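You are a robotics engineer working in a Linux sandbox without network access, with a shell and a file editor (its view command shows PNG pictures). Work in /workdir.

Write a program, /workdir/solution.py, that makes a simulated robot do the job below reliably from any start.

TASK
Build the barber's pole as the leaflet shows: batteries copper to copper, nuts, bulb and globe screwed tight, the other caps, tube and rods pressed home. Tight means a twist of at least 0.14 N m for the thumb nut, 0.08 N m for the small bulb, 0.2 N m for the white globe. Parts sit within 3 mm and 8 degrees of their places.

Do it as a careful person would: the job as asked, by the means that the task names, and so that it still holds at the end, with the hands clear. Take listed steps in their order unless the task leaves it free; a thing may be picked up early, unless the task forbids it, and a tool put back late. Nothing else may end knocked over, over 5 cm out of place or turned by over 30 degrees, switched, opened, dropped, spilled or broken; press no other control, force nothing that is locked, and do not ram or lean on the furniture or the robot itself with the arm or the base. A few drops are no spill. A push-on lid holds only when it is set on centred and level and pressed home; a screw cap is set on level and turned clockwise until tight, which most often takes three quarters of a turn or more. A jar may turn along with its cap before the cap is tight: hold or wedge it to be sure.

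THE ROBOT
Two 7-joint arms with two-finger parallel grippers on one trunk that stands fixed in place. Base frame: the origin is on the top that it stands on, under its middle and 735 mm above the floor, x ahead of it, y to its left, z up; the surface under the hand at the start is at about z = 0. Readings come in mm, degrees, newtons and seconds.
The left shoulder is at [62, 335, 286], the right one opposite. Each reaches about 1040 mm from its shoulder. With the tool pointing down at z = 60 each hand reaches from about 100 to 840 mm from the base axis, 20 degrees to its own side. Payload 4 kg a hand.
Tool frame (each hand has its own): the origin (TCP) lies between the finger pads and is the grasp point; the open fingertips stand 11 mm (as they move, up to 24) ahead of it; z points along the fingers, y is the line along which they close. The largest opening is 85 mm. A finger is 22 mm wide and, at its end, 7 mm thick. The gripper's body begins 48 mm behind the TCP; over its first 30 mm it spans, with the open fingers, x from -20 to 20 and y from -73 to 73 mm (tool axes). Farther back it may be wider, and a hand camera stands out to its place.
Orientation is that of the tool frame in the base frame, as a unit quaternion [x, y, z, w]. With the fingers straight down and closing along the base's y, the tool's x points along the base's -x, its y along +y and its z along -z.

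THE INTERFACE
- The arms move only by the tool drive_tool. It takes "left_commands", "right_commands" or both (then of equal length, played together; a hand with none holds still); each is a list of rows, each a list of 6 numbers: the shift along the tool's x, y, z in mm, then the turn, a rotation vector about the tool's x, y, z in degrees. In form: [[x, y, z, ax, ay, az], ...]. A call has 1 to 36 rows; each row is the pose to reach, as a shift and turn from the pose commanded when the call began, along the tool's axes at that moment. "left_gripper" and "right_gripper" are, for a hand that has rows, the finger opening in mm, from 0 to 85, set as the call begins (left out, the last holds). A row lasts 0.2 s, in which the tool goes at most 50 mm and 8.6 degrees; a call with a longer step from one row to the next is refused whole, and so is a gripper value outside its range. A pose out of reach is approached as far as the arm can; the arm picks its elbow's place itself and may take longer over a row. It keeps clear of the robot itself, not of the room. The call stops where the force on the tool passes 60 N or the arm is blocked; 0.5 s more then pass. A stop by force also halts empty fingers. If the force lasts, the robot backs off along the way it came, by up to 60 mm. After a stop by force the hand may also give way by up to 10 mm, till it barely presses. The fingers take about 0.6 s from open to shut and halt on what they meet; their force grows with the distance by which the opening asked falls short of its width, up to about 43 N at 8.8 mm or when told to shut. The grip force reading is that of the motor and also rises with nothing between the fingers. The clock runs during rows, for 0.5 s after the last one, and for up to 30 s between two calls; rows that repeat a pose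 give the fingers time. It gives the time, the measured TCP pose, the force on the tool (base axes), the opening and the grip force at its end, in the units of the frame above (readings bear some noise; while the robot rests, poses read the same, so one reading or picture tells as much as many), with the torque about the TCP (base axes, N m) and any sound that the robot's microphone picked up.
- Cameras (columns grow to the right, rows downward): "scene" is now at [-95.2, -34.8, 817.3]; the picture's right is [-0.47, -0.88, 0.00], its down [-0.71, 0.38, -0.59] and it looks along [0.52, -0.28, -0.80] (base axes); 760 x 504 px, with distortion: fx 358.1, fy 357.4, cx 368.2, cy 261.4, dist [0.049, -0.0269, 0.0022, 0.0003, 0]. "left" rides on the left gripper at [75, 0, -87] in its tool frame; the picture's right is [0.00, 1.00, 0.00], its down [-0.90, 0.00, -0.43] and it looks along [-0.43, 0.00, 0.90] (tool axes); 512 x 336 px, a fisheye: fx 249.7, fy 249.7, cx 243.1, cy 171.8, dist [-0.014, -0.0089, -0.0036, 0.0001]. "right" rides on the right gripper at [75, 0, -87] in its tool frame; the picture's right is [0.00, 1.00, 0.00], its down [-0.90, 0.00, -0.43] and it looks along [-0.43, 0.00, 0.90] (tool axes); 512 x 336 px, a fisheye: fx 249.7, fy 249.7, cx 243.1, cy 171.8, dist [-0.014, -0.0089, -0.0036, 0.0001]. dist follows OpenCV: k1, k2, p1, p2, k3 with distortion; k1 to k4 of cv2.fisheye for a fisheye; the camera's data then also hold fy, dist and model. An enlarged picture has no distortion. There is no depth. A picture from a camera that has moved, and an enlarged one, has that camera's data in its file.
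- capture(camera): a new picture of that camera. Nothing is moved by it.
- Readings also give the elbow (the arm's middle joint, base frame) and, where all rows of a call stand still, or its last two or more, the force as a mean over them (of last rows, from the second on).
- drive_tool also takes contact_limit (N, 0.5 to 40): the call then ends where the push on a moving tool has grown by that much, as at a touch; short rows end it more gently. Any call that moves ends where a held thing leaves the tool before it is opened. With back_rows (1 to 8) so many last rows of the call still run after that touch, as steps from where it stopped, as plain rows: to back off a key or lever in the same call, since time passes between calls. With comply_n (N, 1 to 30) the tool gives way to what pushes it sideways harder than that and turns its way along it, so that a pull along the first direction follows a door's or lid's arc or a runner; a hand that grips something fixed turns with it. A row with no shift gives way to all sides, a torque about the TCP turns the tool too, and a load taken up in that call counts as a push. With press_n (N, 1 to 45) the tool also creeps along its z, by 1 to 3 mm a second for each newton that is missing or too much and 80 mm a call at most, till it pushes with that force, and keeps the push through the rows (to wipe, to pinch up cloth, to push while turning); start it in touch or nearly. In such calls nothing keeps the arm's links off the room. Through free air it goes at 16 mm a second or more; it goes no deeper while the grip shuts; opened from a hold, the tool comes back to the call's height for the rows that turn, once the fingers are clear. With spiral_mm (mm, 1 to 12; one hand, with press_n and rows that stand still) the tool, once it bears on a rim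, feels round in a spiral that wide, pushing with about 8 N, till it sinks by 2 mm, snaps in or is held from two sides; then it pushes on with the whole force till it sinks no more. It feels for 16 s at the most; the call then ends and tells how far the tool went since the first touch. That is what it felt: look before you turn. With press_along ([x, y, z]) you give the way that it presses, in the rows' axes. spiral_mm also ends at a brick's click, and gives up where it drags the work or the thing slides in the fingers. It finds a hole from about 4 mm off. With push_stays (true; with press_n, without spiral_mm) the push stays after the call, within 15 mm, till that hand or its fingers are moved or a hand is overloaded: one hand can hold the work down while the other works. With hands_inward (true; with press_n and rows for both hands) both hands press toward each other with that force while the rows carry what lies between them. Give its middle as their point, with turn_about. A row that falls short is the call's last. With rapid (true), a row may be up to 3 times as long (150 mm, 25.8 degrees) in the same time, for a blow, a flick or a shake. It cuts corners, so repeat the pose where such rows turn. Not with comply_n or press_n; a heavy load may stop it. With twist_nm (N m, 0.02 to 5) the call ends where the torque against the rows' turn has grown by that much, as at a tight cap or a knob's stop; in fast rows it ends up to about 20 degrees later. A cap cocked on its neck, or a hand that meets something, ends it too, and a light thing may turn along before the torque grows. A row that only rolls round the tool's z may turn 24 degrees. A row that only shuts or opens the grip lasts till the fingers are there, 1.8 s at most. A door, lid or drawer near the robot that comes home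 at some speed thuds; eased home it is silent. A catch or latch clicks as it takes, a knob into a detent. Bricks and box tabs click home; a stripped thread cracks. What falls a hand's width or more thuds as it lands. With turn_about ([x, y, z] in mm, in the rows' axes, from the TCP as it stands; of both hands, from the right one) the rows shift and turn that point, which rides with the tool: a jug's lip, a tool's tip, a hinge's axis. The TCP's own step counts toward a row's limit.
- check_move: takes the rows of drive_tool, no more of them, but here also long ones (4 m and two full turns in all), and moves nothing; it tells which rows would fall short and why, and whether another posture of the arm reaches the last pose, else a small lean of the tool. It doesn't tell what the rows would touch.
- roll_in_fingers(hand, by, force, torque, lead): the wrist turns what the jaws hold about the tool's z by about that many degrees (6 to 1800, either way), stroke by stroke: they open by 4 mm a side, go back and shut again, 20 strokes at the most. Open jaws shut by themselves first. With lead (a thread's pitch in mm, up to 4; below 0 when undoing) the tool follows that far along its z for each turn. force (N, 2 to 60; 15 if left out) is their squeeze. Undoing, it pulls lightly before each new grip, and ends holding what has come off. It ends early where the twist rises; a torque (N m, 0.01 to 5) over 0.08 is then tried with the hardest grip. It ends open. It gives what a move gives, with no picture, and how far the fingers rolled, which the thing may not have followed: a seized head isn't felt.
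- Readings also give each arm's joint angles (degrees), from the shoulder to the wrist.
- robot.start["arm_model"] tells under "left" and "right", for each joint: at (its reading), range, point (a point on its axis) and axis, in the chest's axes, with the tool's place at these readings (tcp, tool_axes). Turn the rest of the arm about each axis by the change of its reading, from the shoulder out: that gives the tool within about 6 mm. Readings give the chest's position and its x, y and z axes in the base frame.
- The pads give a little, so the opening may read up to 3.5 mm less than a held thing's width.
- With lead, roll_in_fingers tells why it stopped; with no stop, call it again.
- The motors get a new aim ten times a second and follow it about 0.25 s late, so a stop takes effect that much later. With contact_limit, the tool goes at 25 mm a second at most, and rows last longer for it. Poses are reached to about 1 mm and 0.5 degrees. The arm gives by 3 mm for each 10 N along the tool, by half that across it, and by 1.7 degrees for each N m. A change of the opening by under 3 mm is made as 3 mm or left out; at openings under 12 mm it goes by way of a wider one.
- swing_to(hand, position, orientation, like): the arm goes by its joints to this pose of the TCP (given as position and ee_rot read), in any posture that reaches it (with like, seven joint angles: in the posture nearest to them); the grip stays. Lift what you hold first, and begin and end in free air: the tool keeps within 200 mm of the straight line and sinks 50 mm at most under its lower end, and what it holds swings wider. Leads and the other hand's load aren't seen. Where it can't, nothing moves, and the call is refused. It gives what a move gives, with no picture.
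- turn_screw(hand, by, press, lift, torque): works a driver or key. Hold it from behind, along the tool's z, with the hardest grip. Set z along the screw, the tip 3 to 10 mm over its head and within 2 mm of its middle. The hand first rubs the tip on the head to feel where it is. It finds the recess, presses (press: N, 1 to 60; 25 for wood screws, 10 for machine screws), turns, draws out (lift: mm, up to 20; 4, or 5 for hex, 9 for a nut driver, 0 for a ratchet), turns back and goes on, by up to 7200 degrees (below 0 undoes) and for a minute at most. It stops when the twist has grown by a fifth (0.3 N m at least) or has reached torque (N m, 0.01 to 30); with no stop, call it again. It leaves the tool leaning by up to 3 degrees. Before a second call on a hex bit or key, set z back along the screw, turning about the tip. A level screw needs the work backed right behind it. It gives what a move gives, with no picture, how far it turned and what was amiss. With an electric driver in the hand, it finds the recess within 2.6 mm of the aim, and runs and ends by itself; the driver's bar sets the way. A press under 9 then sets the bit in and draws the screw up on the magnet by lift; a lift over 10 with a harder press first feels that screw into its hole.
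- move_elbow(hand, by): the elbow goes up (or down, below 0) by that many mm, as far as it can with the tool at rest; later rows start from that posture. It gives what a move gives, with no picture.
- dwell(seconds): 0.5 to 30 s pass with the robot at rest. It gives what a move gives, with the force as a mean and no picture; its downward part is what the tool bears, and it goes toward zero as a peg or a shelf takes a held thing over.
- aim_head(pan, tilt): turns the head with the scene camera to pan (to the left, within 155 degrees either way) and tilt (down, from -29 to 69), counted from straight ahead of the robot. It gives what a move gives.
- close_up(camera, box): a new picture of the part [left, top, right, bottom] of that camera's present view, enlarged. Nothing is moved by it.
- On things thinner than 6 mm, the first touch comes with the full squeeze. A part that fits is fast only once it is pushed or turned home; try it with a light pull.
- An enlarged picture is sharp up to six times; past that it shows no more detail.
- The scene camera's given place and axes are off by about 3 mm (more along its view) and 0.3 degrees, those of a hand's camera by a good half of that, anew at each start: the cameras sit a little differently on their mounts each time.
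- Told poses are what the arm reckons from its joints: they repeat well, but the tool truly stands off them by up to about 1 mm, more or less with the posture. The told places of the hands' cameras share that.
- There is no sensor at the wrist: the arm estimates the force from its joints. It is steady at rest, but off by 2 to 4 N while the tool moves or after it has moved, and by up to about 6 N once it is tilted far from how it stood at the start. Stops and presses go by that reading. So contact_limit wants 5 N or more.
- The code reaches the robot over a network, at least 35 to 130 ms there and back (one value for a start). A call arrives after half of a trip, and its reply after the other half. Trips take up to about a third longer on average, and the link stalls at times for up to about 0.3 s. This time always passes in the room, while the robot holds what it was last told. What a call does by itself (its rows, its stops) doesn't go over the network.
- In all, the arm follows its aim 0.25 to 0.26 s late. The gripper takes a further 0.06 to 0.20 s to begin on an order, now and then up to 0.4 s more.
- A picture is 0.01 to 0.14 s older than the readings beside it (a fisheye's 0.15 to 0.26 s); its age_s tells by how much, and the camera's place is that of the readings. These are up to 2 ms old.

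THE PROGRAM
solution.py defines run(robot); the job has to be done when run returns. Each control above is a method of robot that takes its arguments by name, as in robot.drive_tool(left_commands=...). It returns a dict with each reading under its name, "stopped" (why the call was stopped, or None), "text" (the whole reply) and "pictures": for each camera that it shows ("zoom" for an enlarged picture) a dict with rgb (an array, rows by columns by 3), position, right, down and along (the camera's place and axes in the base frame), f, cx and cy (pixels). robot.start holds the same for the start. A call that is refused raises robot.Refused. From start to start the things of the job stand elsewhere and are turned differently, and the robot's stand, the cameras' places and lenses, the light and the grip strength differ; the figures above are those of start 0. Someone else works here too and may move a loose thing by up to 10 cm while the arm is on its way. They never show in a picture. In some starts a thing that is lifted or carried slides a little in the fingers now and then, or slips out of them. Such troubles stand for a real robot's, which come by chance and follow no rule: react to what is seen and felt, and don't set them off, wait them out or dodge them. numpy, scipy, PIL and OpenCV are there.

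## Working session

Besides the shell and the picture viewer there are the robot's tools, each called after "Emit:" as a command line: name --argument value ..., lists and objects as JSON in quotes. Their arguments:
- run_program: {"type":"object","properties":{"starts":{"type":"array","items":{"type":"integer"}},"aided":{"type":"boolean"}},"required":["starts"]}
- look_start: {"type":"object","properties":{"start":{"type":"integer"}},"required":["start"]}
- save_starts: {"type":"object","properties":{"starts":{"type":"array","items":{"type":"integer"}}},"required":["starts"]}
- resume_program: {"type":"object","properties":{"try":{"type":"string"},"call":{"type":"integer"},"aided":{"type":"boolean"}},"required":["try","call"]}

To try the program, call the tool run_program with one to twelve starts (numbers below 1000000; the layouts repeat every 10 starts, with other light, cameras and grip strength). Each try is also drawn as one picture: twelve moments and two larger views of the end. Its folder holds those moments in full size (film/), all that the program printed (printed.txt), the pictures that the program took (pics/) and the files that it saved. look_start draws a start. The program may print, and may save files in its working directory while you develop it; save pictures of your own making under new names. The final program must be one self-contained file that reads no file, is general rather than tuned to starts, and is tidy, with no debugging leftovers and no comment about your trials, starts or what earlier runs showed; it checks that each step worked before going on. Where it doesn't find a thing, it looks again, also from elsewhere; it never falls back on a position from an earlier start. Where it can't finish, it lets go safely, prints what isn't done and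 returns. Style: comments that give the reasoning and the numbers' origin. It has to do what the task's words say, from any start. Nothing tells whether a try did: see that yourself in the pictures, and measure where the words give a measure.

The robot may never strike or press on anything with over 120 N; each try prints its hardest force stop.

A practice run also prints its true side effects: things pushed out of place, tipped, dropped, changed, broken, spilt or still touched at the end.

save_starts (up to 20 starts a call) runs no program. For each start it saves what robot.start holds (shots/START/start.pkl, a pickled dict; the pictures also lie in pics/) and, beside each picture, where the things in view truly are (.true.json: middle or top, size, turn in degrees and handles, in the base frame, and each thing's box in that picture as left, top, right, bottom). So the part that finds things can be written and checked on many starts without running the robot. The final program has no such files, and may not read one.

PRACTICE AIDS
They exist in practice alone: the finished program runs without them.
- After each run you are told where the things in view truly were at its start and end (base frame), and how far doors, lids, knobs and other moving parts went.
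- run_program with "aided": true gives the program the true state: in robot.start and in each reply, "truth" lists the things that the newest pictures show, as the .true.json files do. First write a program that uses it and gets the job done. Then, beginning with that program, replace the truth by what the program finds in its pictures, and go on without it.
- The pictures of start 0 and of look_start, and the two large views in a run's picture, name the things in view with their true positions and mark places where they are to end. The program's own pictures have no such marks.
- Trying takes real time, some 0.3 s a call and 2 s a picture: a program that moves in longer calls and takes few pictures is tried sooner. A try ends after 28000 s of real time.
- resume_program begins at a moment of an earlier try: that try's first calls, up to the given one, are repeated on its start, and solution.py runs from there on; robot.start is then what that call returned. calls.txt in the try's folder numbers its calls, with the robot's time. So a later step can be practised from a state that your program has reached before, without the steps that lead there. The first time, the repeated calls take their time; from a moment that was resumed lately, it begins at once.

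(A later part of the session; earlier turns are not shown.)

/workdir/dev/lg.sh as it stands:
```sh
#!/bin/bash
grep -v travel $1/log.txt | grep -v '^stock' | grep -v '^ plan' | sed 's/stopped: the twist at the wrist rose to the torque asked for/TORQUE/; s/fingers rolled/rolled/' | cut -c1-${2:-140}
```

```bash
cd /workdir; grep -A14 '== 16' runs/034_start61/log.txt | grep ' Z' | sed 's/.*sign([^)]*)//; s/nut([^)]*)//g; s/cap([^)]*)//; s/disc([^)]*)//' ; grep '  Z' runs/034_start61/log.txt | sed 's/.*tube(4/tube(4/'; echo; dev/lg.sh runs/034_start62 170 | grep -v 'close look\|eased\|still there\|in hand\| work \|sight\|marks' | tail -52; dev/lg.sh runs/034_start64 170 | grep -v 'eased\|still there\|in hand\| work \|sight\|marks' | tail -42
```

```text
tube(436 -248 z46 y133 t0) rod(432 -202 z46 y95 t0) rod(441 -294 z46 y84 t0) rod(482 -243 z46 y64 t0) rod(390 -252 z46 y143 t0) | tube(y133 t0) rod(y95 t0) rod(y84 t0) rod(y64 t0) rod(y143 t0)
tube(436 -248 z46 y133 t0) rod(432 -202 z46 y95 t0) rod(441 -294 z46 y84 t0) rod(482 -243 z46 y64 t0) rod(390 -252 z46 y143 t0) | tube(y133 t0) rod(y95 t0) rod(y84 t0) rod(y64 t0) rod(y143 t0)
tube(436 -248 z46 y133 t0) rod(432 -202 z46 y95 t0) rod(441 -294 z46 y84 t0) rod(482 -243 z46 y64 t0) rod(390 -252 z46 y143 t0) | tube(y133 t0) rod(y95 t0) rod(y84 t0) rod(y64 t0) rod(y143 t0)
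tube(436 -247 z46 y128 t0) rod(433 -202 z46 y95 t1) rod(439 -294 z46 y84 t1) rod(482 -244 z46 y64 t1) rod(390 -251 z46 y143 t1) | tube(y128 t0) rod(y95 t1) rod(y84 t1) rod(y64 t1) rod(y143 t1)

  touch #78 [0.6 0.2 0.1] F2 T(383 -229 z11 y128 t4) 
 inspect 0.78 [ 0.5  0.4 -0. ] T(383 -229 z11 y128 t4) []
== 2 the motor #81 t174
  touch #96 [ 0.2  0.1 -0.1] F6 T(416 -204 z12 y128 t0) 
 inspect 0.74 [-0.   0.   0.5] T(416 -204 z12 y128 t0) []
== 3 the red cover #99 t202
  touch #114 [-0.1 -0.   0.6] F-1 T(416 -204 z14 y128 t0) 
 inspect 0.71 [ 0.2  0.2 -0.4] T(416 -204 z14 y128 t0) []
== 4 the thumb nut #117 t233
  touch #132 [-0.1  1.3  5.8] F1 T(455 -255 z52 y139 t0) 
 rolls -140 140
  turned #150 [-0.6  0.6 -5.7] F0 T(455 -255 z46 y165 t0) 
  roll t349 #153 [-0.5  0.7 -5.3] F0 T(455 -255 z46 y125 t0) rolled: 61.0 | strokes: 2 | TORQUE
  roll t360 #154 [-0.6  0.5 -5.4] F-0 T(455 -255 z46 y122 t0) rolled: 2.0 | strokes: 2 | TORQUE
 inspect 0.53 [-0.1  0.1 -0.8] T(455 -255 z46 y122 t0) []
== 5 the thumb nut #156 t362
  touch #171 [ 0.3 -0.2  6.1] F2 T(378 -154 z52 y115 t0) 
 rolls -140 140
  turned #189 [-0.5 -1.1 -5.7] F1 T(377 -154 z46 y-176 t0) 
  roll t477 #192 [-0.6  0.2 -5.9] F0 T(377 -154 z46 y108 t0) rolled: 71.0 | strokes: 3 | TORQUE
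  roll t488 #193 [-0.7  0.2 -6. ] F-1 T(377 -154 z46 y107 t0) rolled: 2.0 | strokes: 2 | TORQUE
 inspect 0.51 [ 0.   0.5 -0.1] T(377 -154 z46 y107 t0) []
== 6 the switch cap #195 t489
  touch #210 [0.4 0.5 1.1] F2 T(365 -243 z47 y105 t1) 
  press16 #211 [ 0.5  0.3 -0.1] F14 T(365 -243 z46 y104 t0) heard: snap
 inspect 0.51 [ 0.3 -0.6 -0.6] T(365 -243 z46 y104 t0) ['snap']
== 7 the drive disc #215 t520
 SLID -0.5 1.8
  touch #230 [ 0.6 -0.3 -1.1] F5 T(416 -205 z52 y170 t1) 
  press16 #231 [ 1.1  0.2 -1.4] F14 T(417 -205 z52 y170 t0) 
  press24 #232 [ 1.7  0.3 -2.9] F22 T(417 -204 z50 y169 t1) heard: snap
 inspect 0.73 [ 0.1 -0.3 -3.3] T(416 -205 z51 y169 t0) ['snap']
== 8 the striped drum #236 t553
  touch #251 [ 0.2  0.2 -0. ] F3 T(417 -204 z55 y118 t0) 
 inspect 0.74 [ 0.4 -0.2 -0.8] T(417 -205 z55 y118 t0) []
== 9 the clear tube #254 t582
  touch #269 [ 0.3 -0.1  0.8] F5 T(416 -204 z47 y95 t0) 
  press16 #270 [1.9 0.8 0.4] F16 T(417 -204 z47 y95 t0) 
  press24 #271 [ 1.8  0.5 -2.1] F22 T(416 -205 z46 y95 t0) heard: snap
 inspect 0.69 [-0.1  0.2 -1. ] T(416 -205 z46 y95 t0) ['snap']
== 10 the guard rod #275 t622
 steer 0.80 0.89 [-0.4  0.2] [0.3 0. ]
  touch #291 [0.7 0.2 1. ] F6 T(371 -198 z47 y159 t0) 
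  press16 #292 [ 0.8 -0.1 -0.3] F17 T(371 -198 z46 y159 t0) heard: snap
 inspect 0.79 [-0.1 -0.2 -0.8] T(370 -198 z46 y159 t0) ['snap']
== 11 the guard rod #296 t654
TROUBLE the arm was stopped: stopped in row 20 (right hand): the arm was blocked (upper arm on something outside); the commanded pose is now the measured one [ 77. -62.  
== 11 the guard rod #302 t672
TROUBLE the arm was stopped: stopped in row 22 (right hand): the arm was blocked (forearm on something outside); the commanded pose is now the measured one [ 77. -62.   6
== 11 the guard rod #307 t685
TROUBLE the arm was stopped: stopped in row 21 (right hand): the arm was blocked (forearm on something outside); the commanded pose is now the measured one [ 77. -62.   6
GAVE UP the guard rod could not be put in its place
 mount fit 10 rms 0.52
 mount fit 10 rms 0.52
mount [-1.27 -1.66  1.17] [-0.01 -0.02  0.16] [ 411.44 -197.44] 141.05
== 0 the battery #41 t102
 close look battery [(0.59, [695.7, -509.3], 130.3), (0.1, [705.8, -521.2], -49.6)]
  touch #58 [-0.4 -0.1  0. ] F1 T(438 -164 z11 y-39 t5) 
 inspect 0.77 [-0.2 -0.3 -1. ] T(437 -165 z10 y-39 t7) []
== 1 the battery #61 t140
 close look battery [(0.61, [656.1, -543.0], 130.2), (0.11, [666.2, -554.9], -49.6)]
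  touch #77 [ 0.3  0.1 -0.2] F1 T(385 -229 z11 y141 t5) 
 inspect 0.74 [0.2 0.3 0.1] T(385 -229 z11 y141 t6) []
== 2 the motor #80 t173
 close look motor [(0.75, [552.2, -117.6], 123.9), (0.17, [558.7, -127.2], 123.8)]
  touch #95 [0.3 0.4 0. ] F0 T(412 -197 z12 y141 t0) 
 inspect 0.72 [ 0.1 -0.1 -1.1] T(412 -197 z12 y141 t0) []
== 3 the red cover #98 t200
 close look red cover [(0.64, [542.6, -394.1], 125.9)]
  touch #113 [-0.3  0.2  0.2] F-2 T(411 -197 z14 y141 t0) 
 inspect 0.67 [0.1 0.1 0.1] T(411 -197 z14 y141 t0) []
== 4 the thumb nut #116 t230
 close look thumb nut [(0.59, [677.3, -180.2], 0.0)]
  touch #131 [-0.1  0.4  6.3] F0 T(462 -237 z52 y126 t0) 
 rolls -140 140
  turned #149 [-0.1 -0.  -6.2] F-1 T(461 -237 z46 y-148 t0) 
  roll t355 #152 [ 0.1  0.3 -6.3] F0 T(461 -237 z46 y113 t0) rolled: 107.0 | strokes: 4 | TORQUE
  roll t366 #153 [ 0.2  0.3 -6.4] F-0 T(461 -237 z46 y111 t0) rolled: 1.0 | strokes: 2 | TORQUE
 inspect 0.48 [-0.  -0.4 -0.7] T(461 -237 z46 y111 t0) []
== 5 the thumb nut #155 t368
 close look thumb nut [(0.17, [437.4, 58.9], 0.0), (0.06, [428.2, 54.6], 0.0)]
 close look thumb nut [(0.17, [436.5, 59.0], 0.0)]
TROUBLE the arm was stopped: stopped in row 11 (right hand): the arm was blocked; the commanded pose is now the measured one [436.  58.   0.] T(461 -237 z46 y111 t0)
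== 5 the thumb nut #193 t440
 close look thumb nut [(0.15, [437.3, 59.1], 0.0), (0.06, [428.8, 54.4], 0.0)]
 close look thumb nut [(0.06, [436.1, 62.2], 0.0)]
 close look thumb nut [(0.17, [437.6, 58.8], 0.0)]
TROUBLE the thumb nut is nowhere to be seen [436.  58.   0.] T(461 -237 z46 y111 t0)
== 5 the thumb nut #238 t527
 close look thumb nut [(0.15, [437.3, 59.0], 0.0), (0.06, [428.5, 54.4], 0.0)]
 close look thumb nut [(0.19, [437.6, 58.8], 0.0)]
 close look thumb nut [(0.17, [436.8, 58.6], 0.0)]
TROUBLE the thumb nut is nowhere to be seen [436.  58.   0.] T(461 -237 z46 y111 t0)
GAVE UP the thumb nut could not be put in its place
```

View /workdir/runs/034_start62/film.png

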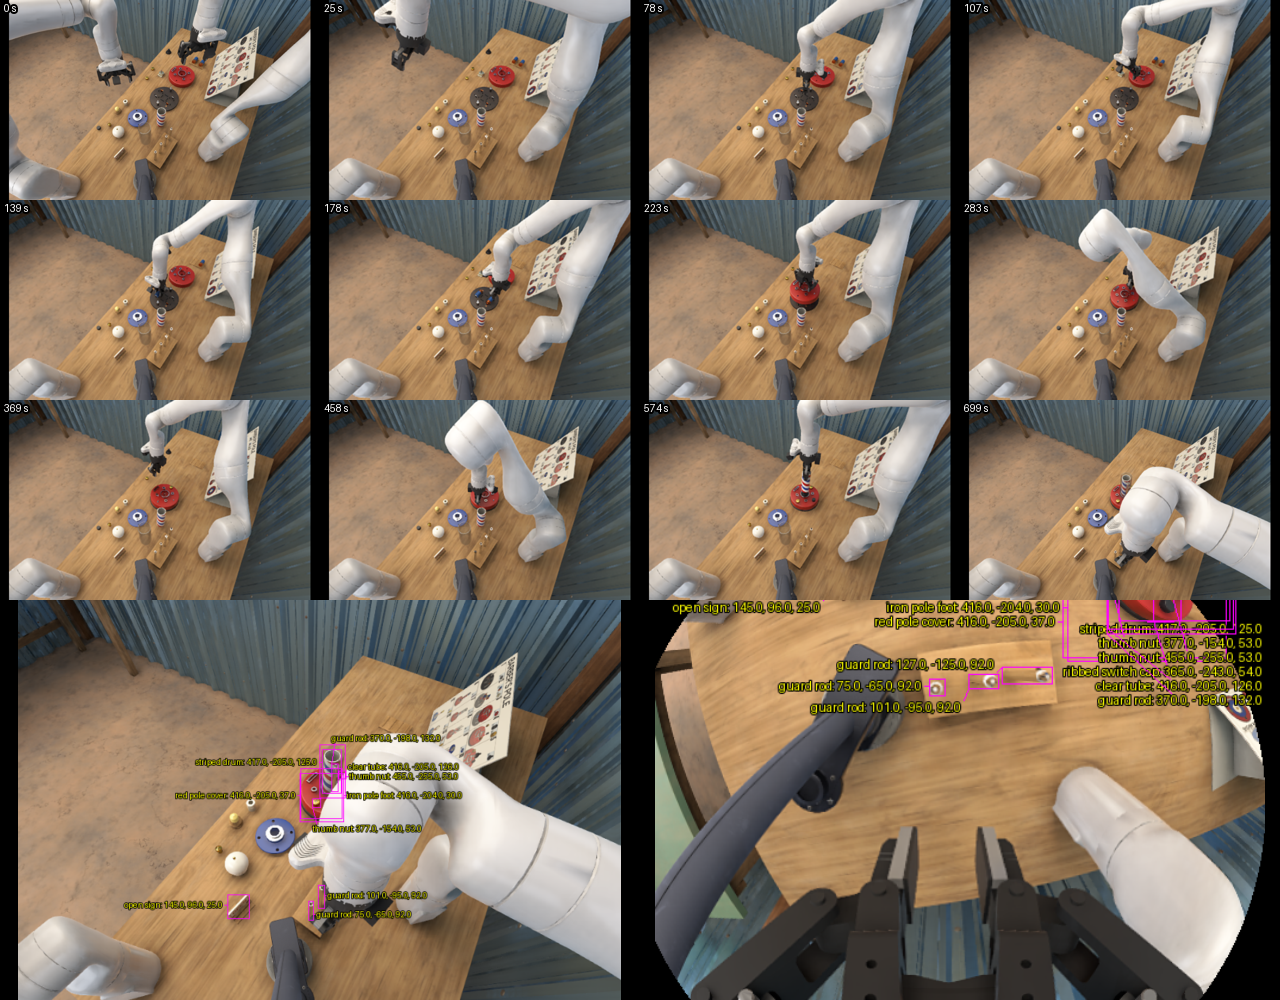

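```bash
cd /workdir; ls; wc -l src/*.py; cat src/a_base.py src/b_arm.py
```

```text
__pycache__
dev
pics
runs
shots
solution.py
src
src_029
start0
x
   62 src/a_base.py
  171 src/b_arm.py
  124 src/c_shapes.py
  142 src/d_parts.py
  272 src/e_vision.py
   32 src/f_eyes.py
  165 src/g_room.py
  166 src/h_find.py
  317 src/i_build.py
 1451 total
"""Builds the barber's pole from its kit with the right arm.

Lengths are mm, angles degrees, forces N.  A pose is a 4 x 4 matrix in the base frame.
Every part has its own frame: the origin under its middle, z up as it stands on the table.
"""
import copy
import itertools
import math

import cv2
import numpy as np
from scipy.optimize import least_squares
from scipy.spatial.transform import Rotation


class Trouble(Exception):
    """A step did not work out."""


# ----------------------------------------------------------------------------- poses

def shift(x=0.0, y=0.0, z=0.0):
    T = np.eye(4)
    T[:3, 3] = x, y, z
    return T


def turn(x=0.0, y=0.0, z=0.0):
    """A pose that only turns, by this rotation vector."""
    T = np.eye(4)
    T[:3, :3] = Rotation.from_rotvec([x, y, z], degrees=True).as_matrix()
    return T


def upright(x, y, z=0.0, yaw=0.0):
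    return shift(x, y, z) @ turn(z=yaw)


def carry(T, points):
    return np.asarray(points, float) @ T[:3, :3].T + T[:3, 3]


def rotvec(T):
    return Rotation.from_matrix(T[:3, :3]).as_rotvec(degrees=True)


def yaw_of(T):
    return math.degrees(math.atan2(T[1, 0], T[0, 0]))


def wrap(angle, period=360.0):
    return (angle + period / 2) % period - period / 2


def apart(A, B):
    """Distance between two poses, seen from above."""
    return float(np.linalg.norm(A[:2, 3] - B[:2, 3]))


inv = np.linalg.inv
DOWN = turn(y=180)      # fingers straight down, the hand camera looking along the base's x


# ----------------------------------------------------------------------------- the arm

SHOULDER = np.array([62.0, -335.0, 286.0])
WRIST_BACK = 310.0      # TCP to the wrist's bend, from arm_model
ARM_SPAN = 735.0        # upper arm and forearm, from arm_model
CAMERA_PITCH = 25.5     # the hand camera looks inward by asin(0.43)
CAMERA = shift(75, 0, -87) @ turn(y=-CAMERA_PITCH) @ turn(z=90)     # its axes: right, down, along


def bearing(T):
    """Direction from the shoulder to the wrist of a tool pose."""
    wrist = carry(T, [0, 0, -WRIST_BACK]) - SHOULDER
    return math.degrees(math.atan2(wrist[1], wrist[0]))


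def tilt_and_yaw(T):
    """Splits a tool pose into a level rotation vector that leans it, and its yaw."""
    axis = np.cross([0, 0, -1.0], T[:3, 2])
    sine = np.linalg.norm(axis)
    tilt = axis / max(sine, 1e-9) * math.degrees(math.atan2(sine, -T[2, 2]))
    return tilt, yaw_of(turn(*-tilt) @ T @ DOWN)


def level(T):
    """The tool's pose without its lean."""
    return upright(*T[:3, 3], tilt_and_yaw(T)[1]) @ DOWN


def wrist_roll(T):
    """About what the last joint reads at this pose: with the elbow up it is the yaw counted
    from the arm's bearing, less 170 degrees."""
    return wrap(tilt_and_yaw(T)[1] - bearing(T) - 170)


def reachable(T, spare=1.0):
    """Whether the arm takes this pose with its elbow up and its joints off their ends.  Poses to
    work at keep the whole spare; poses on the way may use it up."""
    to_wrist = carry(T, [0, 0, -WRIST_BACK]) - SHOULDER
    span = np.linalg.norm(to_wrist)
    if not 230 + 15 * spare < span < ARM_SPAN - 4 - 10 * spare or abs(wrist_roll(T)) > 160 - 15 * spare:
        return False
    # The forearm (314 mm) dips under the line to the wrist by the angle of the arm's triangle.
    dip = math.acos((span ** 2 + 314 ** 2 - 421 ** 2) / (2 * span * 314))
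    slope = math.asin(to_wrist[2] / span) - dip
    out = to_wrist[:2] / np.linalg.norm(to_wrist[:2])
    forearm = np.r_[out * math.cos(slope), math.sin(slope)]
    return math.degrees(math.acos(forearm @ T[:3, 2])) < 115 - 5 * spare     # the wrist bends 117 at most


def tip_reach(opening):
    """How far the fingertips stand ahead of the TCP: they swing on links of 57 mm."""
    return math.sqrt(57.15 ** 2 - (opening / 2 - 4.9) ** 2) - 32.0


def line(start, goal, step):
    """Poses from start to goal, gentle at both ends.  The yaw goes the way round that the
    last joint allows."""
    tilt0, yaw0 = tilt_and_yaw(start)
    tilt1, yaw1 = tilt_and_yaw(goal)
    about = wrist_roll(goal) - wrist_roll(start) + bearing(goal) - bearing(start)
    swing = about + wrap(yaw1 - yaw0 - about)
    way = goal[:3, 3] - start[:3, 3]
    rows = max(np.linalg.norm(way) / step, math.hypot(swing, np.linalg.norm(tilt1 - tilt0)) / 8)
    speeds = np.ones(1 if rows < 0.3 else math.ceil(rows + 1))
    speeds[[0, -1]] = 0.5
    return [shift(*(start[:3, 3] + s * way)) @ turn(*(tilt0 + s * (tilt1 - tilt0)))
            @ turn(z=yaw0 + s * swing) @ DOWN for s in np.cumsum(speeds) / speeds.sum()]


def rows_from(start, poses):
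    return [np.r_[T[:3, 3], rotvec(T)].tolist() for T in inv(start) @ np.array(poses)]


def camera_at(point, yaw, lean=0.0):
    """The tool pose that puts the hand camera at this point."""
    tool = turn(z=yaw) @ DOWN @ turn(y=lean)
    return shift(*(point - (tool @ CAMERA)[:3, 3])) @ tool


class Arm:
    """The right arm, moved by poses in the base frame."""

    def __init__(self, robot):
        self.robot = robot
        self.now = robot.start
        self.aim = self.pose        # the pose last commanded, from which rows count
        self.heard = ""

    def call(self, name, **arguments):
        self.now = getattr(self.robot, name)(**arguments)
        self.aim = self.pose
        self.heard += " " + str(self.now.get("heard", ""))
        return self.now["stopped"]

    def pose_of(self, hand):
        T = shift(*self.now[hand + "_position"])
        T[:3, :3] = Rotation.from_quat(self.now[hand + "_ee_rot"]).as_matrix()
        return T

    @property
    def pose(self):
        return self.pose_of("right")

    @property
    def opening(self):
        return self.now["right_grip_width"]

    @property
    def force(self):
        return np.array(self.now["right_contact_force"])

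    def play(self, poses, grip=None, **options):
        """One call through these poses.  Returns why it was stopped, or None."""
        if grip is not None:
            options["right_gripper"] = float(np.clip(grip, 0, 85))
        stopped = self.call("drive_tool", right_commands=rows_from(self.aim, poses), **options)
        if not stopped and "press_n" not in options and "comply_n" not in options:
            # The arm ends 0.3 mm off its aim at random, and the aim that rows add up to drifts
            # as much: the middle of the two is the best guess.
            off = inv(poses[-1]) @ self.pose
            if np.linalg.norm(off[:3, 3]) < 3:
                self.aim = poses[-1] @ shift(*off[:3, 3] / 2) @ turn(*rotvec(off) / 2)
        return stopped

    def go(self, *goals, step=45.0, grip=None, settle=False, **options):
        """Straight lines through the goals.  Returns why it was stopped, or None.  A picture needs
        the arm settled: it is 0.25 s old, and the arm then still stood up to 1.6 mm off."""
        poses, at = [], self.aim
        for goal in goals:
            poses += line(at, goal, step)
            at = goal
        poses += [at] * 3 * settle
        while poses:
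            back = inv(self.aim)
            count = len(list(itertools.takewhile(
                lambda T: np.linalg.norm(rotvec(back @ T)) < 165, poses[:36])))
            stopped = self.play(poses[:count], grip=grip, **options)
            if stopped:
                return stopped
            poses, grip = poses[count:], None
            if poses:       # the arm has stopped a little off the line: rejoin it
                poses = line(self.aim, poses[0], step) + poses[1:]
        return None

    def roll(self, angle, place, grip=None, pitch=0.0):
        """Turns about the tool's axis at this place, clockwise as seen from above, following a
        thread of this pitch.  Three still rows first give the fingers time."""
        x, y, z = carry(inv(self.aim), place)
        angles = np.r_[0, 0, np.linspace(0, angle, math.ceil(abs(angle) / 23.5) + 1)]
        return self.call("drive_tool", right_commands=[[x, y, z + pitch * a / 360, 0, 0, a] for a in angles.tolist()],
                         **({} if grip is None else {"right_gripper": grip}))

    def swing(self, goal):
        """Goes by the joints to this pose, into the elbow-up posture that all planning assumes."""
        like = [bearing(goal), 15, 0, 72, 0, 70, wrist_roll(goal)]
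        return self.call("swing_to", hand="right", position=goal[:3, 3].tolist(), like=like,
                         orientation=Rotation.from_matrix(goal[:3, :3]).as_quat().tolist())

    def park_left(self):
        """The left arm is not needed.  It goes out to its own side, straight across and with
        its last joint turned away from its end."""
        start = self.pose_of("left")
        way = np.array([330, 720, 380]) - start[:3, 3]
        steps = np.linspace(0, 1, 25)[1:]
        self.call("drive_tool", left_commands=rows_from(start, [shift(*(s * way)) @ start @ turn(z=-70 * s) for s in steps]))

    def fingers(self, opening):
        self.play([self.aim], grip=opening)
        return self.opening
```

```bash
cd /workdir; cat src/c_shapes.py src/d_parts.py
```

```text
# ----------------------------------------------------------------------------- shapes

class Body:
    def moved(self, by):
        body = copy.copy(self)
        body.at, body.middle = by @ self.at, carry(by, self.middle)
        return body


class Lathe(Body):
    """A turned body.  The profile is a closed line of (radius, height) that runs out along
    the underside, up the outside and back in."""

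    def __init__(self, profile, at=None):
        self.profile = np.array(profile, float)
        self.at = np.eye(4) if at is None else at
        self.low = self.profile[:, 1].min()
        self.middle = carry(self.at, [0, 0, self.profile[:, 1].mean()])
        cells = np.round((self.profile - [0, self.low]) * 8).astype(np.int32) + 1
        self.section = cv2.fillPoly(np.zeros(cells.max(0)[::-1] + 2, np.uint8), [cells], 1)

    def inside(self, points):
        local = carry(inv(self.at), points)
        rows, columns = self.section.shape
        row = np.clip((local[..., 2] - self.low) * 8 + 1.5, 0, rows - 1).astype(int)
        column = np.minimum(np.hypot(local[..., 0], local[..., 1]) * 8 + 1.5, columns - 1).astype(int)
        return self.section[row, column] > 0

    def surface(self, spacing):
        """Points all over it."""
        rings = np.vstack([np.linspace(a, b, math.ceil(np.linalg.norm(b - a) / spacing), endpoint=False)
                           for a, b in zip(self.profile, np.roll(self.profile, -1, 0))])
        return carry(self.at, [(r * math.cos(a), r * math.sin(a), z) for r, z in rings
                               for a in np.linspace(0, 2 * np.pi, math.ceil(6.3 * r / spacing) + 3, endpoint=False)])

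    def edges(self, eye, spacing):
        """Points and directions of its corners and of its outline as seen from the eye."""
        eye = carry(inv(self.at), eye)
        sides = np.roll(self.profile, -1, 0) - self.profile
        normals = sides[:, ::-1] * [1, -1] / np.linalg.norm(sides, axis=1)[:, None]
        found = []
        for (r, z), side, normal, before in zip(self.profile, sides, normals, np.roll(normals, 1, 0)):
            if r > 0:
                angle = np.linspace(0, 2 * np.pi, int(np.clip(6.3 * r / spacing, 12, 90)), endpoint=False)
                c, s = np.cos(angle), np.sin(angle)
                sight = np.c_[eye[0] * c + eye[1] * s - r, np.full(len(c), eye[2] - z)]
                front, front_before = sight @ normal > 0, sight @ before > 0
                sharp = normal @ before < 0.87      # a bend under 30 degrees shows no line
                shown = (front != front_before) | (sharp & front)
                found.append(np.c_[r * c, r * s, z + 0 * c, -s, c, 0 * c][shown])
            lean = normal[0] * math.hypot(eye[0], eye[1])
            grazing = (normal[0] * r - normal[1] * (eye[2] - z)) / lean if lean > 1e-6 else 2
            if abs(grazing) < 1:
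                count = int(np.clip(np.linalg.norm(side) / spacing, 1, 30))
                along = [r, z] + np.outer((np.arange(count) + 0.5) / count, side)
                for sign in (-1, 1):
                    angle = math.atan2(eye[1], eye[0]) + sign * math.acos(grazing)
                    lift = np.array([[math.cos(angle), math.sin(angle), 0], [0, 0, 1]])
                    found.append(np.c_[along @ lift, np.tile(side @ lift, (count, 1))])
        found = np.vstack(found)
        return carry(self.at, found[:, :3]), found[:, 3:] @ self.at[:3, :3].T


class Block(Body):
    """A box, given by two opposite corners."""

    def __init__(self, low, high, at=None):
        self.corners = np.array([low, high], float)
        self.at = np.eye(4) if at is None else at
        self.middle = carry(self.at, self.corners.mean(axis=0))

    def inside(self, points):
        local = carry(inv(self.at), points)
        return np.all((local > self.corners[0]) & (local < self.corners[1]), axis=-1)

    def surface(self, spacing):
        ticks = [np.linspace(low, high, math.ceil((high - low) / spacing) + 1) for low, high in self.corners.T]
        return carry(self.at, list(itertools.product(*ticks)))

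    def edges(self, eye, spacing):
        eye = carry(inv(self.at), eye)
        front = [eye < self.corners[0], eye > self.corners[1]]
        found = [np.zeros((0, 6))]
        for axis, i, j in itertools.product(range(3), (0, 1), (0, 1)):
            a, b = (axis + 1) % 3, (axis + 2) % 3
            low, high = self.corners[:, axis]
            if front[i][a] or front[j][b]:
                count = int(np.clip((high - low) / spacing, 1, 30))
                edge = np.zeros((count, 6))
                edge[:, axis] = low + (high - low) * (np.arange(count) + 1) / (count + 1)
                edge[:, a], edge[:, b], edge[:, 3 + axis] = self.corners[i, a], self.corners[j, b], 1
                found.append(edge)
        found = np.vstack(found)
        return carry(self.at, found[:, :3]), found[:, 3:] @ self.at[:3, :3].T


def post(radius, low, high, x=0.0, y=0.0, bore=0.0):
    return Lathe([(bore, low), (radius, low), (radius, high), (bore, high)], shift(x, y))


def hidden(points, eye, bodies):
    """Which points lie behind one of the bodies.  The first 1.5 mm of a ray are left out, as
    it sets out from a surface; its steps grow, since only near things are thin."""
    toward = eye - points
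    toward /= np.linalg.norm(toward, axis=1)[:, None]
    rays = points[:, None] + toward[:, None] * np.geomspace(1.5, 120, 40)[:, None]
    behind = np.zeros(len(points), bool)
    for body in bodies:
        behind |= body.inside(rays).any(axis=1)
    return behind


def seen_edges(bodies, eye, spacing, screens=()):
    """The edges of the bodies that neither they nor the screens hide from the eye."""
    points, directions = map(np.vstack, zip(*(body.edges(eye, spacing) for body in bodies)))
    directions /= np.linalg.norm(directions, axis=1)[:, None]
    # Set out from just beside the edge, on either side: an outline is hidden on one side only.
    beside = np.cross(directions, eye - points)
    beside *= 0.3 / (np.linalg.norm(beside, axis=1)[:, None] + 1e-9)
    everything = list(bodies) + list(screens)
    shown = ~(hidden(points + beside, eye, everything) & hidden(points - beside, eye, everything))
    return points[shown], directions[shown]


# ----------------------------------------------------------------------------- the kit
# Shapes were measured in enlarged pictures of the parts, to about 0.3 mm.

def band(inner, outer, z):
    """Points that cover a ring."""
    return np.array([(r * math.cos(a), r * math.sin(a), z) for r in np.linspace(inner, outer, 3)
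                     for a in np.linspace(0, 2 * np.pi, 20, endpoint=False)])


def strip(x0, x1, y0, y1, z):
    return np.array([(x, y, z) for x in np.linspace(x0, x1, 8) for y in np.linspace(y0, y1, 4)])


class Part:
    """bodies: its shape, the main body first.  level: the height of its plainest outline from
    above.  patches: its colours.  period: the turn after which it looks the same (0: any).
    rest: how high it stands over the table as laid out."""

    def __init__(self, name, bodies, level, patches, period=0, rest=0.0, is_round=True):
        self.name, self.bodies, self.patches = name, bodies, patches
        self.level, self.period, self.rest, self.round = level + rest, period, rest, is_round
        points, directions = seen_edges(bodies[:1] if is_round else bodies, np.array([0, 0, 2000.0]), 1.5)
        near = (abs(points[:, 2] - level) < 14) & (abs(directions[:, 2]) < 0.5)
        self.outline = points[near], directions[near]
        self.radius = np.hypot(*points[:, :2].T).max()
        self.cloud = np.vstack([body.surface(9) for body in bodies])
        self.box = self.cloud.min(axis=0), self.cloud.max(axis=0)
        self.height = self.box[1][2]


STUD_X, BAY_Y, SOCKET_XY, PIN_Y, SLOT_Y = 64.0, 42.0, 32.5, 64.0, -64.0
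FLOOR_Z, DECK_Z = 12.0, 32.7        # the tops of the foot's plate and of the cover
CORNERS = [(x * SOCKET_XY, y * SOCKET_XY) for x, y in ((1, 1), (-1, 1), (-1, -1), (1, -1))]

FOOT = Part("iron foot", [Lathe([(0, 0), (88, 0), (88, 10), (86, FLOOR_Z), (0, FLOOR_Z)])]
            + [Lathe([(0, 12), (7, 12), (7, 42), (3, 42), (3, 57.5), (2, 59), (0, 59)], shift(x)) for x in (-STUD_X, STUD_X)]
            + [Block((x - 1.3, y - 7, 12), (x + 1.3, y + 7, 29.5)) for x in (-27, 27) for y in (-BAY_Y, BAY_Y)],
            12, [("dark", band(20, 80, 12))], period=180)
COVER = Part("red cover", [Lathe([(5.6, 30), (85, 0), (85, 28), (84, 31), (81, DECK_Z), (26, DECK_Z), (26, 46),
                                  (23, 46), (23, DECK_Z), (5.6, DECK_Z)])]
             + [post(8.3, DECK_Z, 42, x, y, bore=5.2) for x, y in CORNERS]
             + [post(3.8, DECK_Z - 0.1, DECK_Z + 0.1, x) for x in (-STUD_X, STUD_X)] + [post(2.1, DECK_Z, 42, 0, PIN_Y)]
             + [Block((-21.5, SLOT_Y + y - 1.3, DECK_Z), (21.5, SLOT_Y + y + 1.3, 42)) for y in (-4.3, 4.3)],
             DECK_Z, [("red", band(56, 78, DECK_Z))], period=360)
BATTERY = Part("battery", [Lathe([(0, -25), (12, -25), (12.9, -24), (12.9, 8.5), (13, 8.5), (13, 22.5), (12, 23.5), (3, 23.5), (3, 25), (0, 25)], shift(z=13) @ turn(y=90))], 13,
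               [("blue", strip(-20, 4, -9, 9, 20)), ("copper", strip(12, 21, -9, 9, 20))], period=360, rest=6, is_round=False)
MOTOR = Part("motor", [Lathe([(0, 12), (16.5, 12), (16.5, 21.5), (16, 22), (5, 22), (5, 24), (3, 24), (3, 46.5), (2, 48), (0, 48)]),
                       Block((-19.8, -16.8, 0.6), (19.8, 16.8, 11.4))],
             22, [("grey", band(7, 14, 22))], period=180)
NUT = Part("thumb nut", [post(10.5, 0, 14, bore=3.4)], 14, [("brass gleam", band(5.5, 8.5, 14)), ("hole", band(0, 0.8, 14))])
KNOB = Part("switch cap", [Lathe([(0, 0), (9.5, 0), (9.5, 15), (8.6, 16), (0, 16)])], 15, [("dark", band(0, 7, 16)), ("wood", band(17, 19, 0))])
DISC = Part("drive disc", [Lathe([(0, 0), (21.5, 0), (21.5, 4), (18.6, 4), (18.6, 8), (16.6, 10), (8, 10), (8, 29), (7.3, 30), (0, 30)])], 4,
            [("dark", band(3, 16, 12))])
DRUM = Part("striped drum", [post(21.2, 0, 140, bore=19)], 140, [("white", band(19.7, 20.3, 140))])
TUBE = Part("clear tube", [post(29.4, 0, 160, bore=26.7)], 160, [("glass", band(27.8, 28.7, 160))])
ROD = Part("guard rod", [Lathe([(0, 0), (5, 0), (5, 160), (3.5, 160), (3.5, 169), (1.5, 172), (0, 172)])], 160,
           [("steel", band(1, 4, 163)), ("wood", band(10, 13, 160))], rest=6)
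ROD_TOP = [Lathe([(0, 150), (5, 150), *ROD.bodies[0].profile[2:]])]      # what shows of it over the fingers
PLATE = Part("blue top plate", [Lathe([(0, 0), (26.5, 0), (26.5, 7), (56, 7), (56, 10.5), (55, 12), (25.5, 12), (25.5, 23.5), (18.3, 23.5), (18.3, 32.3),
                                       (13.5, 32.3), (13.5, 12), (0, 12)])]
             + [post(4.3, 11.9, 12.1, x, y) for x, y in CORNERS], 12, [("blue", band(32, 52, 12))], period=90)
HOLDER = Part("lamp holder", [Lathe([(0, 0), (13, 0), (13, 32), (12.4, 32.8), (7.1, 32.8), (7.1, 21.5), (0, 21.5)])], 32, [("white", band(8.5, 11.5, 33))])
BULB = Part("bulb", [Lathe([(0, 0), (6.5, 0), (6.5, 12), (11.6, 21), (11.5, 36), (4, 44), (0, 44)])], 33,
            [("yellow", band(1, 9, 40))], rest=3)
GLOBE = Part("white globe", [Lathe([(0, 0), (22.7, 0)] + [(30.1 * math.cos(a), 31 + 30.1 * math.sin(a)) for a in np.radians(np.arange(-41, 86, 14))]
                                   + [(3, 61.1), (3, 67.5), (2.1, 69), (0, 69)])], 31, [("white", band(10, 22, 52))])
FINIAL = Part("brass finial", [Lathe([(0, 0), (7, 0), (7, 7.5), (5, 10.5), (8.9, 15), (8.9, 19.5), (1, 27.8), (0, 27.8)])], 19,
              [("brass", band(1, 7, 22))])
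SIGN = Part("sign", [Block((-29.7, -2.5, 10), (29.7, 2.5, 40))], 40, [("white", strip(-26, 26, -0.8, 0.8, 40)), ("wood", band(38, 42, 20))],
            period=180, rest=5.5, is_round=False)

KIT = {FOOT: 1, BATTERY: 2, MOTOR: 1, COVER: 1, NUT: 2, KNOB: 1, DISC: 1, DRUM: 1, TUBE: 1, ROD: 4,
       PLATE: 1, HOLDER: 1, BULB: 1, GLOBE: 1, FINIAL: 1, SIGN: 1}


class Hold:
    """How a part is taken.  tips: the height on the part down to which the fingertips go.
    width: the part's width there.  yaws: the tool's yaws on the part (None: any).  squeeze:
    by how much the fingers are told to shut past the width (None: all the way).  draw: how
    deep it stands in its wooden holder.  aside: how far from the middle of the pads it lies."""

    def __init__(self, tips, width, yaws=None, squeeze=None, spare=14.0, draw=0.0, aside=0.0):
        self.tips, self.width, self.yaws, self.draw, self.aside = tips, width, yaws, draw, aside
        self.shut = 0.0 if squeeze is None else width - squeeze
        self.open = width + spare


HOLDS = {
    BATTERY: Hold(5, 25.8, (0, 180), spare=10),         # the other battery lies 26 mm off
    MOTOR: Hold(13, 33, (90, 270)),                     # the fingers stay clear of the batteries
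    COVER: Hold(DECK_Z + 2, 52, (0, 90, 180, 270)),     # by its ring, between the sockets
    NUT: Hold(2.5, 20.5),
    KNOB: Hold(3, 19.5),
    DISC: Hold(14, 16),                                 # the fingertips stay over the cover's ring
    DRUM: Hold(108, 42, squeeze=4),                     # card
    TUBE: Hold(128, 58.8),
    ROD: Hold(133, 10, spare=10, draw=28, aside=-4),    # aside, as the fingers pass close by the tube
    PLATE: Hold(14, 51, (0, 90, 180, 270)),             # by its lower boss, between the rods' tips
    HOLDER: Hold(23, 26),                               # the rest of it goes into the plate
    BULB: Hold(19, 23, draw=12),
    GLOBE: Hold(19, 60, spare=16),
    FINIAL: Hold(7, 17.8),
    SIGN: Hold(20, 60, (90, 270), spare=12, draw=12),
}


class Seat:
    """Where a part goes: at place on its support.  rim: how high over its place it stands if it
    misses.  clear: how high it has to be brought in.  snaps: it is a push fit.  thread: its
    pitch, the turns that it takes, and the twist in N m to which it is tightened.  marks: what
    the place is found by, if not by the support's own shape."""

    def __init__(self, part, support, place, rim, clear=0.0, rests=0.0, snaps=False, thread=None, marks=None):
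        self.part, self.support, self.place, self.snaps, self.thread = part, support, place, snaps, thread
        self.rim, self.clear, self.marks = rim, max(rim, clear), marks
        self.feels = part in (BATTERY, MOTOR, COVER, NUT, KNOB, DISC)
        self.rests = rests or (thread[0] * thread[1] if thread else 1.0 if snaps else 0.0)


CAGE = [post(29.4, DECK_Z + 150, DECK_Z + 160, bore=26.7)] + [
    Lathe(ROD.bodies[0].profile, shift(x, y, DECK_Z)) for x, y in CORNERS]

# The leaflet's steps.  The bay at +y has its copper contact at +x, and so has a battery its copper end.
SEATS = [
    *(Seat(BATTERY, FOOT, turn(z=yaw) @ shift(0, BAY_Y, FLOOR_Z), 18) for yaw in (180, 0)),
    Seat(MOTOR, FOOT, shift(z=FLOOR_Z), 7),
    Seat(COVER, FOOT, shift(z=13.3), 17, clear=47, marks=FOOT.bodies[1:3]),
    *(Seat(NUT, FOOT, shift(x, 0, 46), 13, thread=(1.0, 6.05, 0.2), marks=[stud])
      for x, stud in zip((-STUD_X, STUD_X), FOOT.bodies[1:3])),
    Seat(KNOB, COVER, shift(0, PIN_Y, DECK_Z), 10, snaps=True, marks=COVER.bodies[7:8]),
    Seat(DISC, MOTOR, shift(z=39), 9, snaps=True, marks=MOTOR.bodies[:1]),
    Seat(DRUM, DISC, shift(z=4), 6, clear=26, marks=DISC.bodies),
    Seat(TUBE, COVER, shift(z=DECK_Z), 14, clear=150, snaps=True),
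    *(Seat(ROD, COVER, shift(x, y, DECK_Z), 10, snaps=True) for x, y in CORNERS),
    Seat(PLATE, COVER, shift(z=DECK_Z + 153), 12, clear=19, snaps=True, marks=CAGE),
    Seat(HOLDER, PLATE, shift(z=12), 21, rests=13, snaps=True),
    Seat(BULB, HOLDER, shift(z=21.5), 12, thread=(2.8, 2.0, 0.1), marks=HOLDER.bodies),
    Seat(GLOBE, PLATE, shift(z=24), 9, clear=55, thread=(3.0, 2.0, 0.3)),
    Seat(FINIAL, GLOBE, shift(z=61), 8, snaps=True, marks=GLOBE.bodies),
    Seat(SIGN, COVER, shift(0, SLOT_Y, DECK_Z), 10, marks=COVER.bodies[8:]),
]
```

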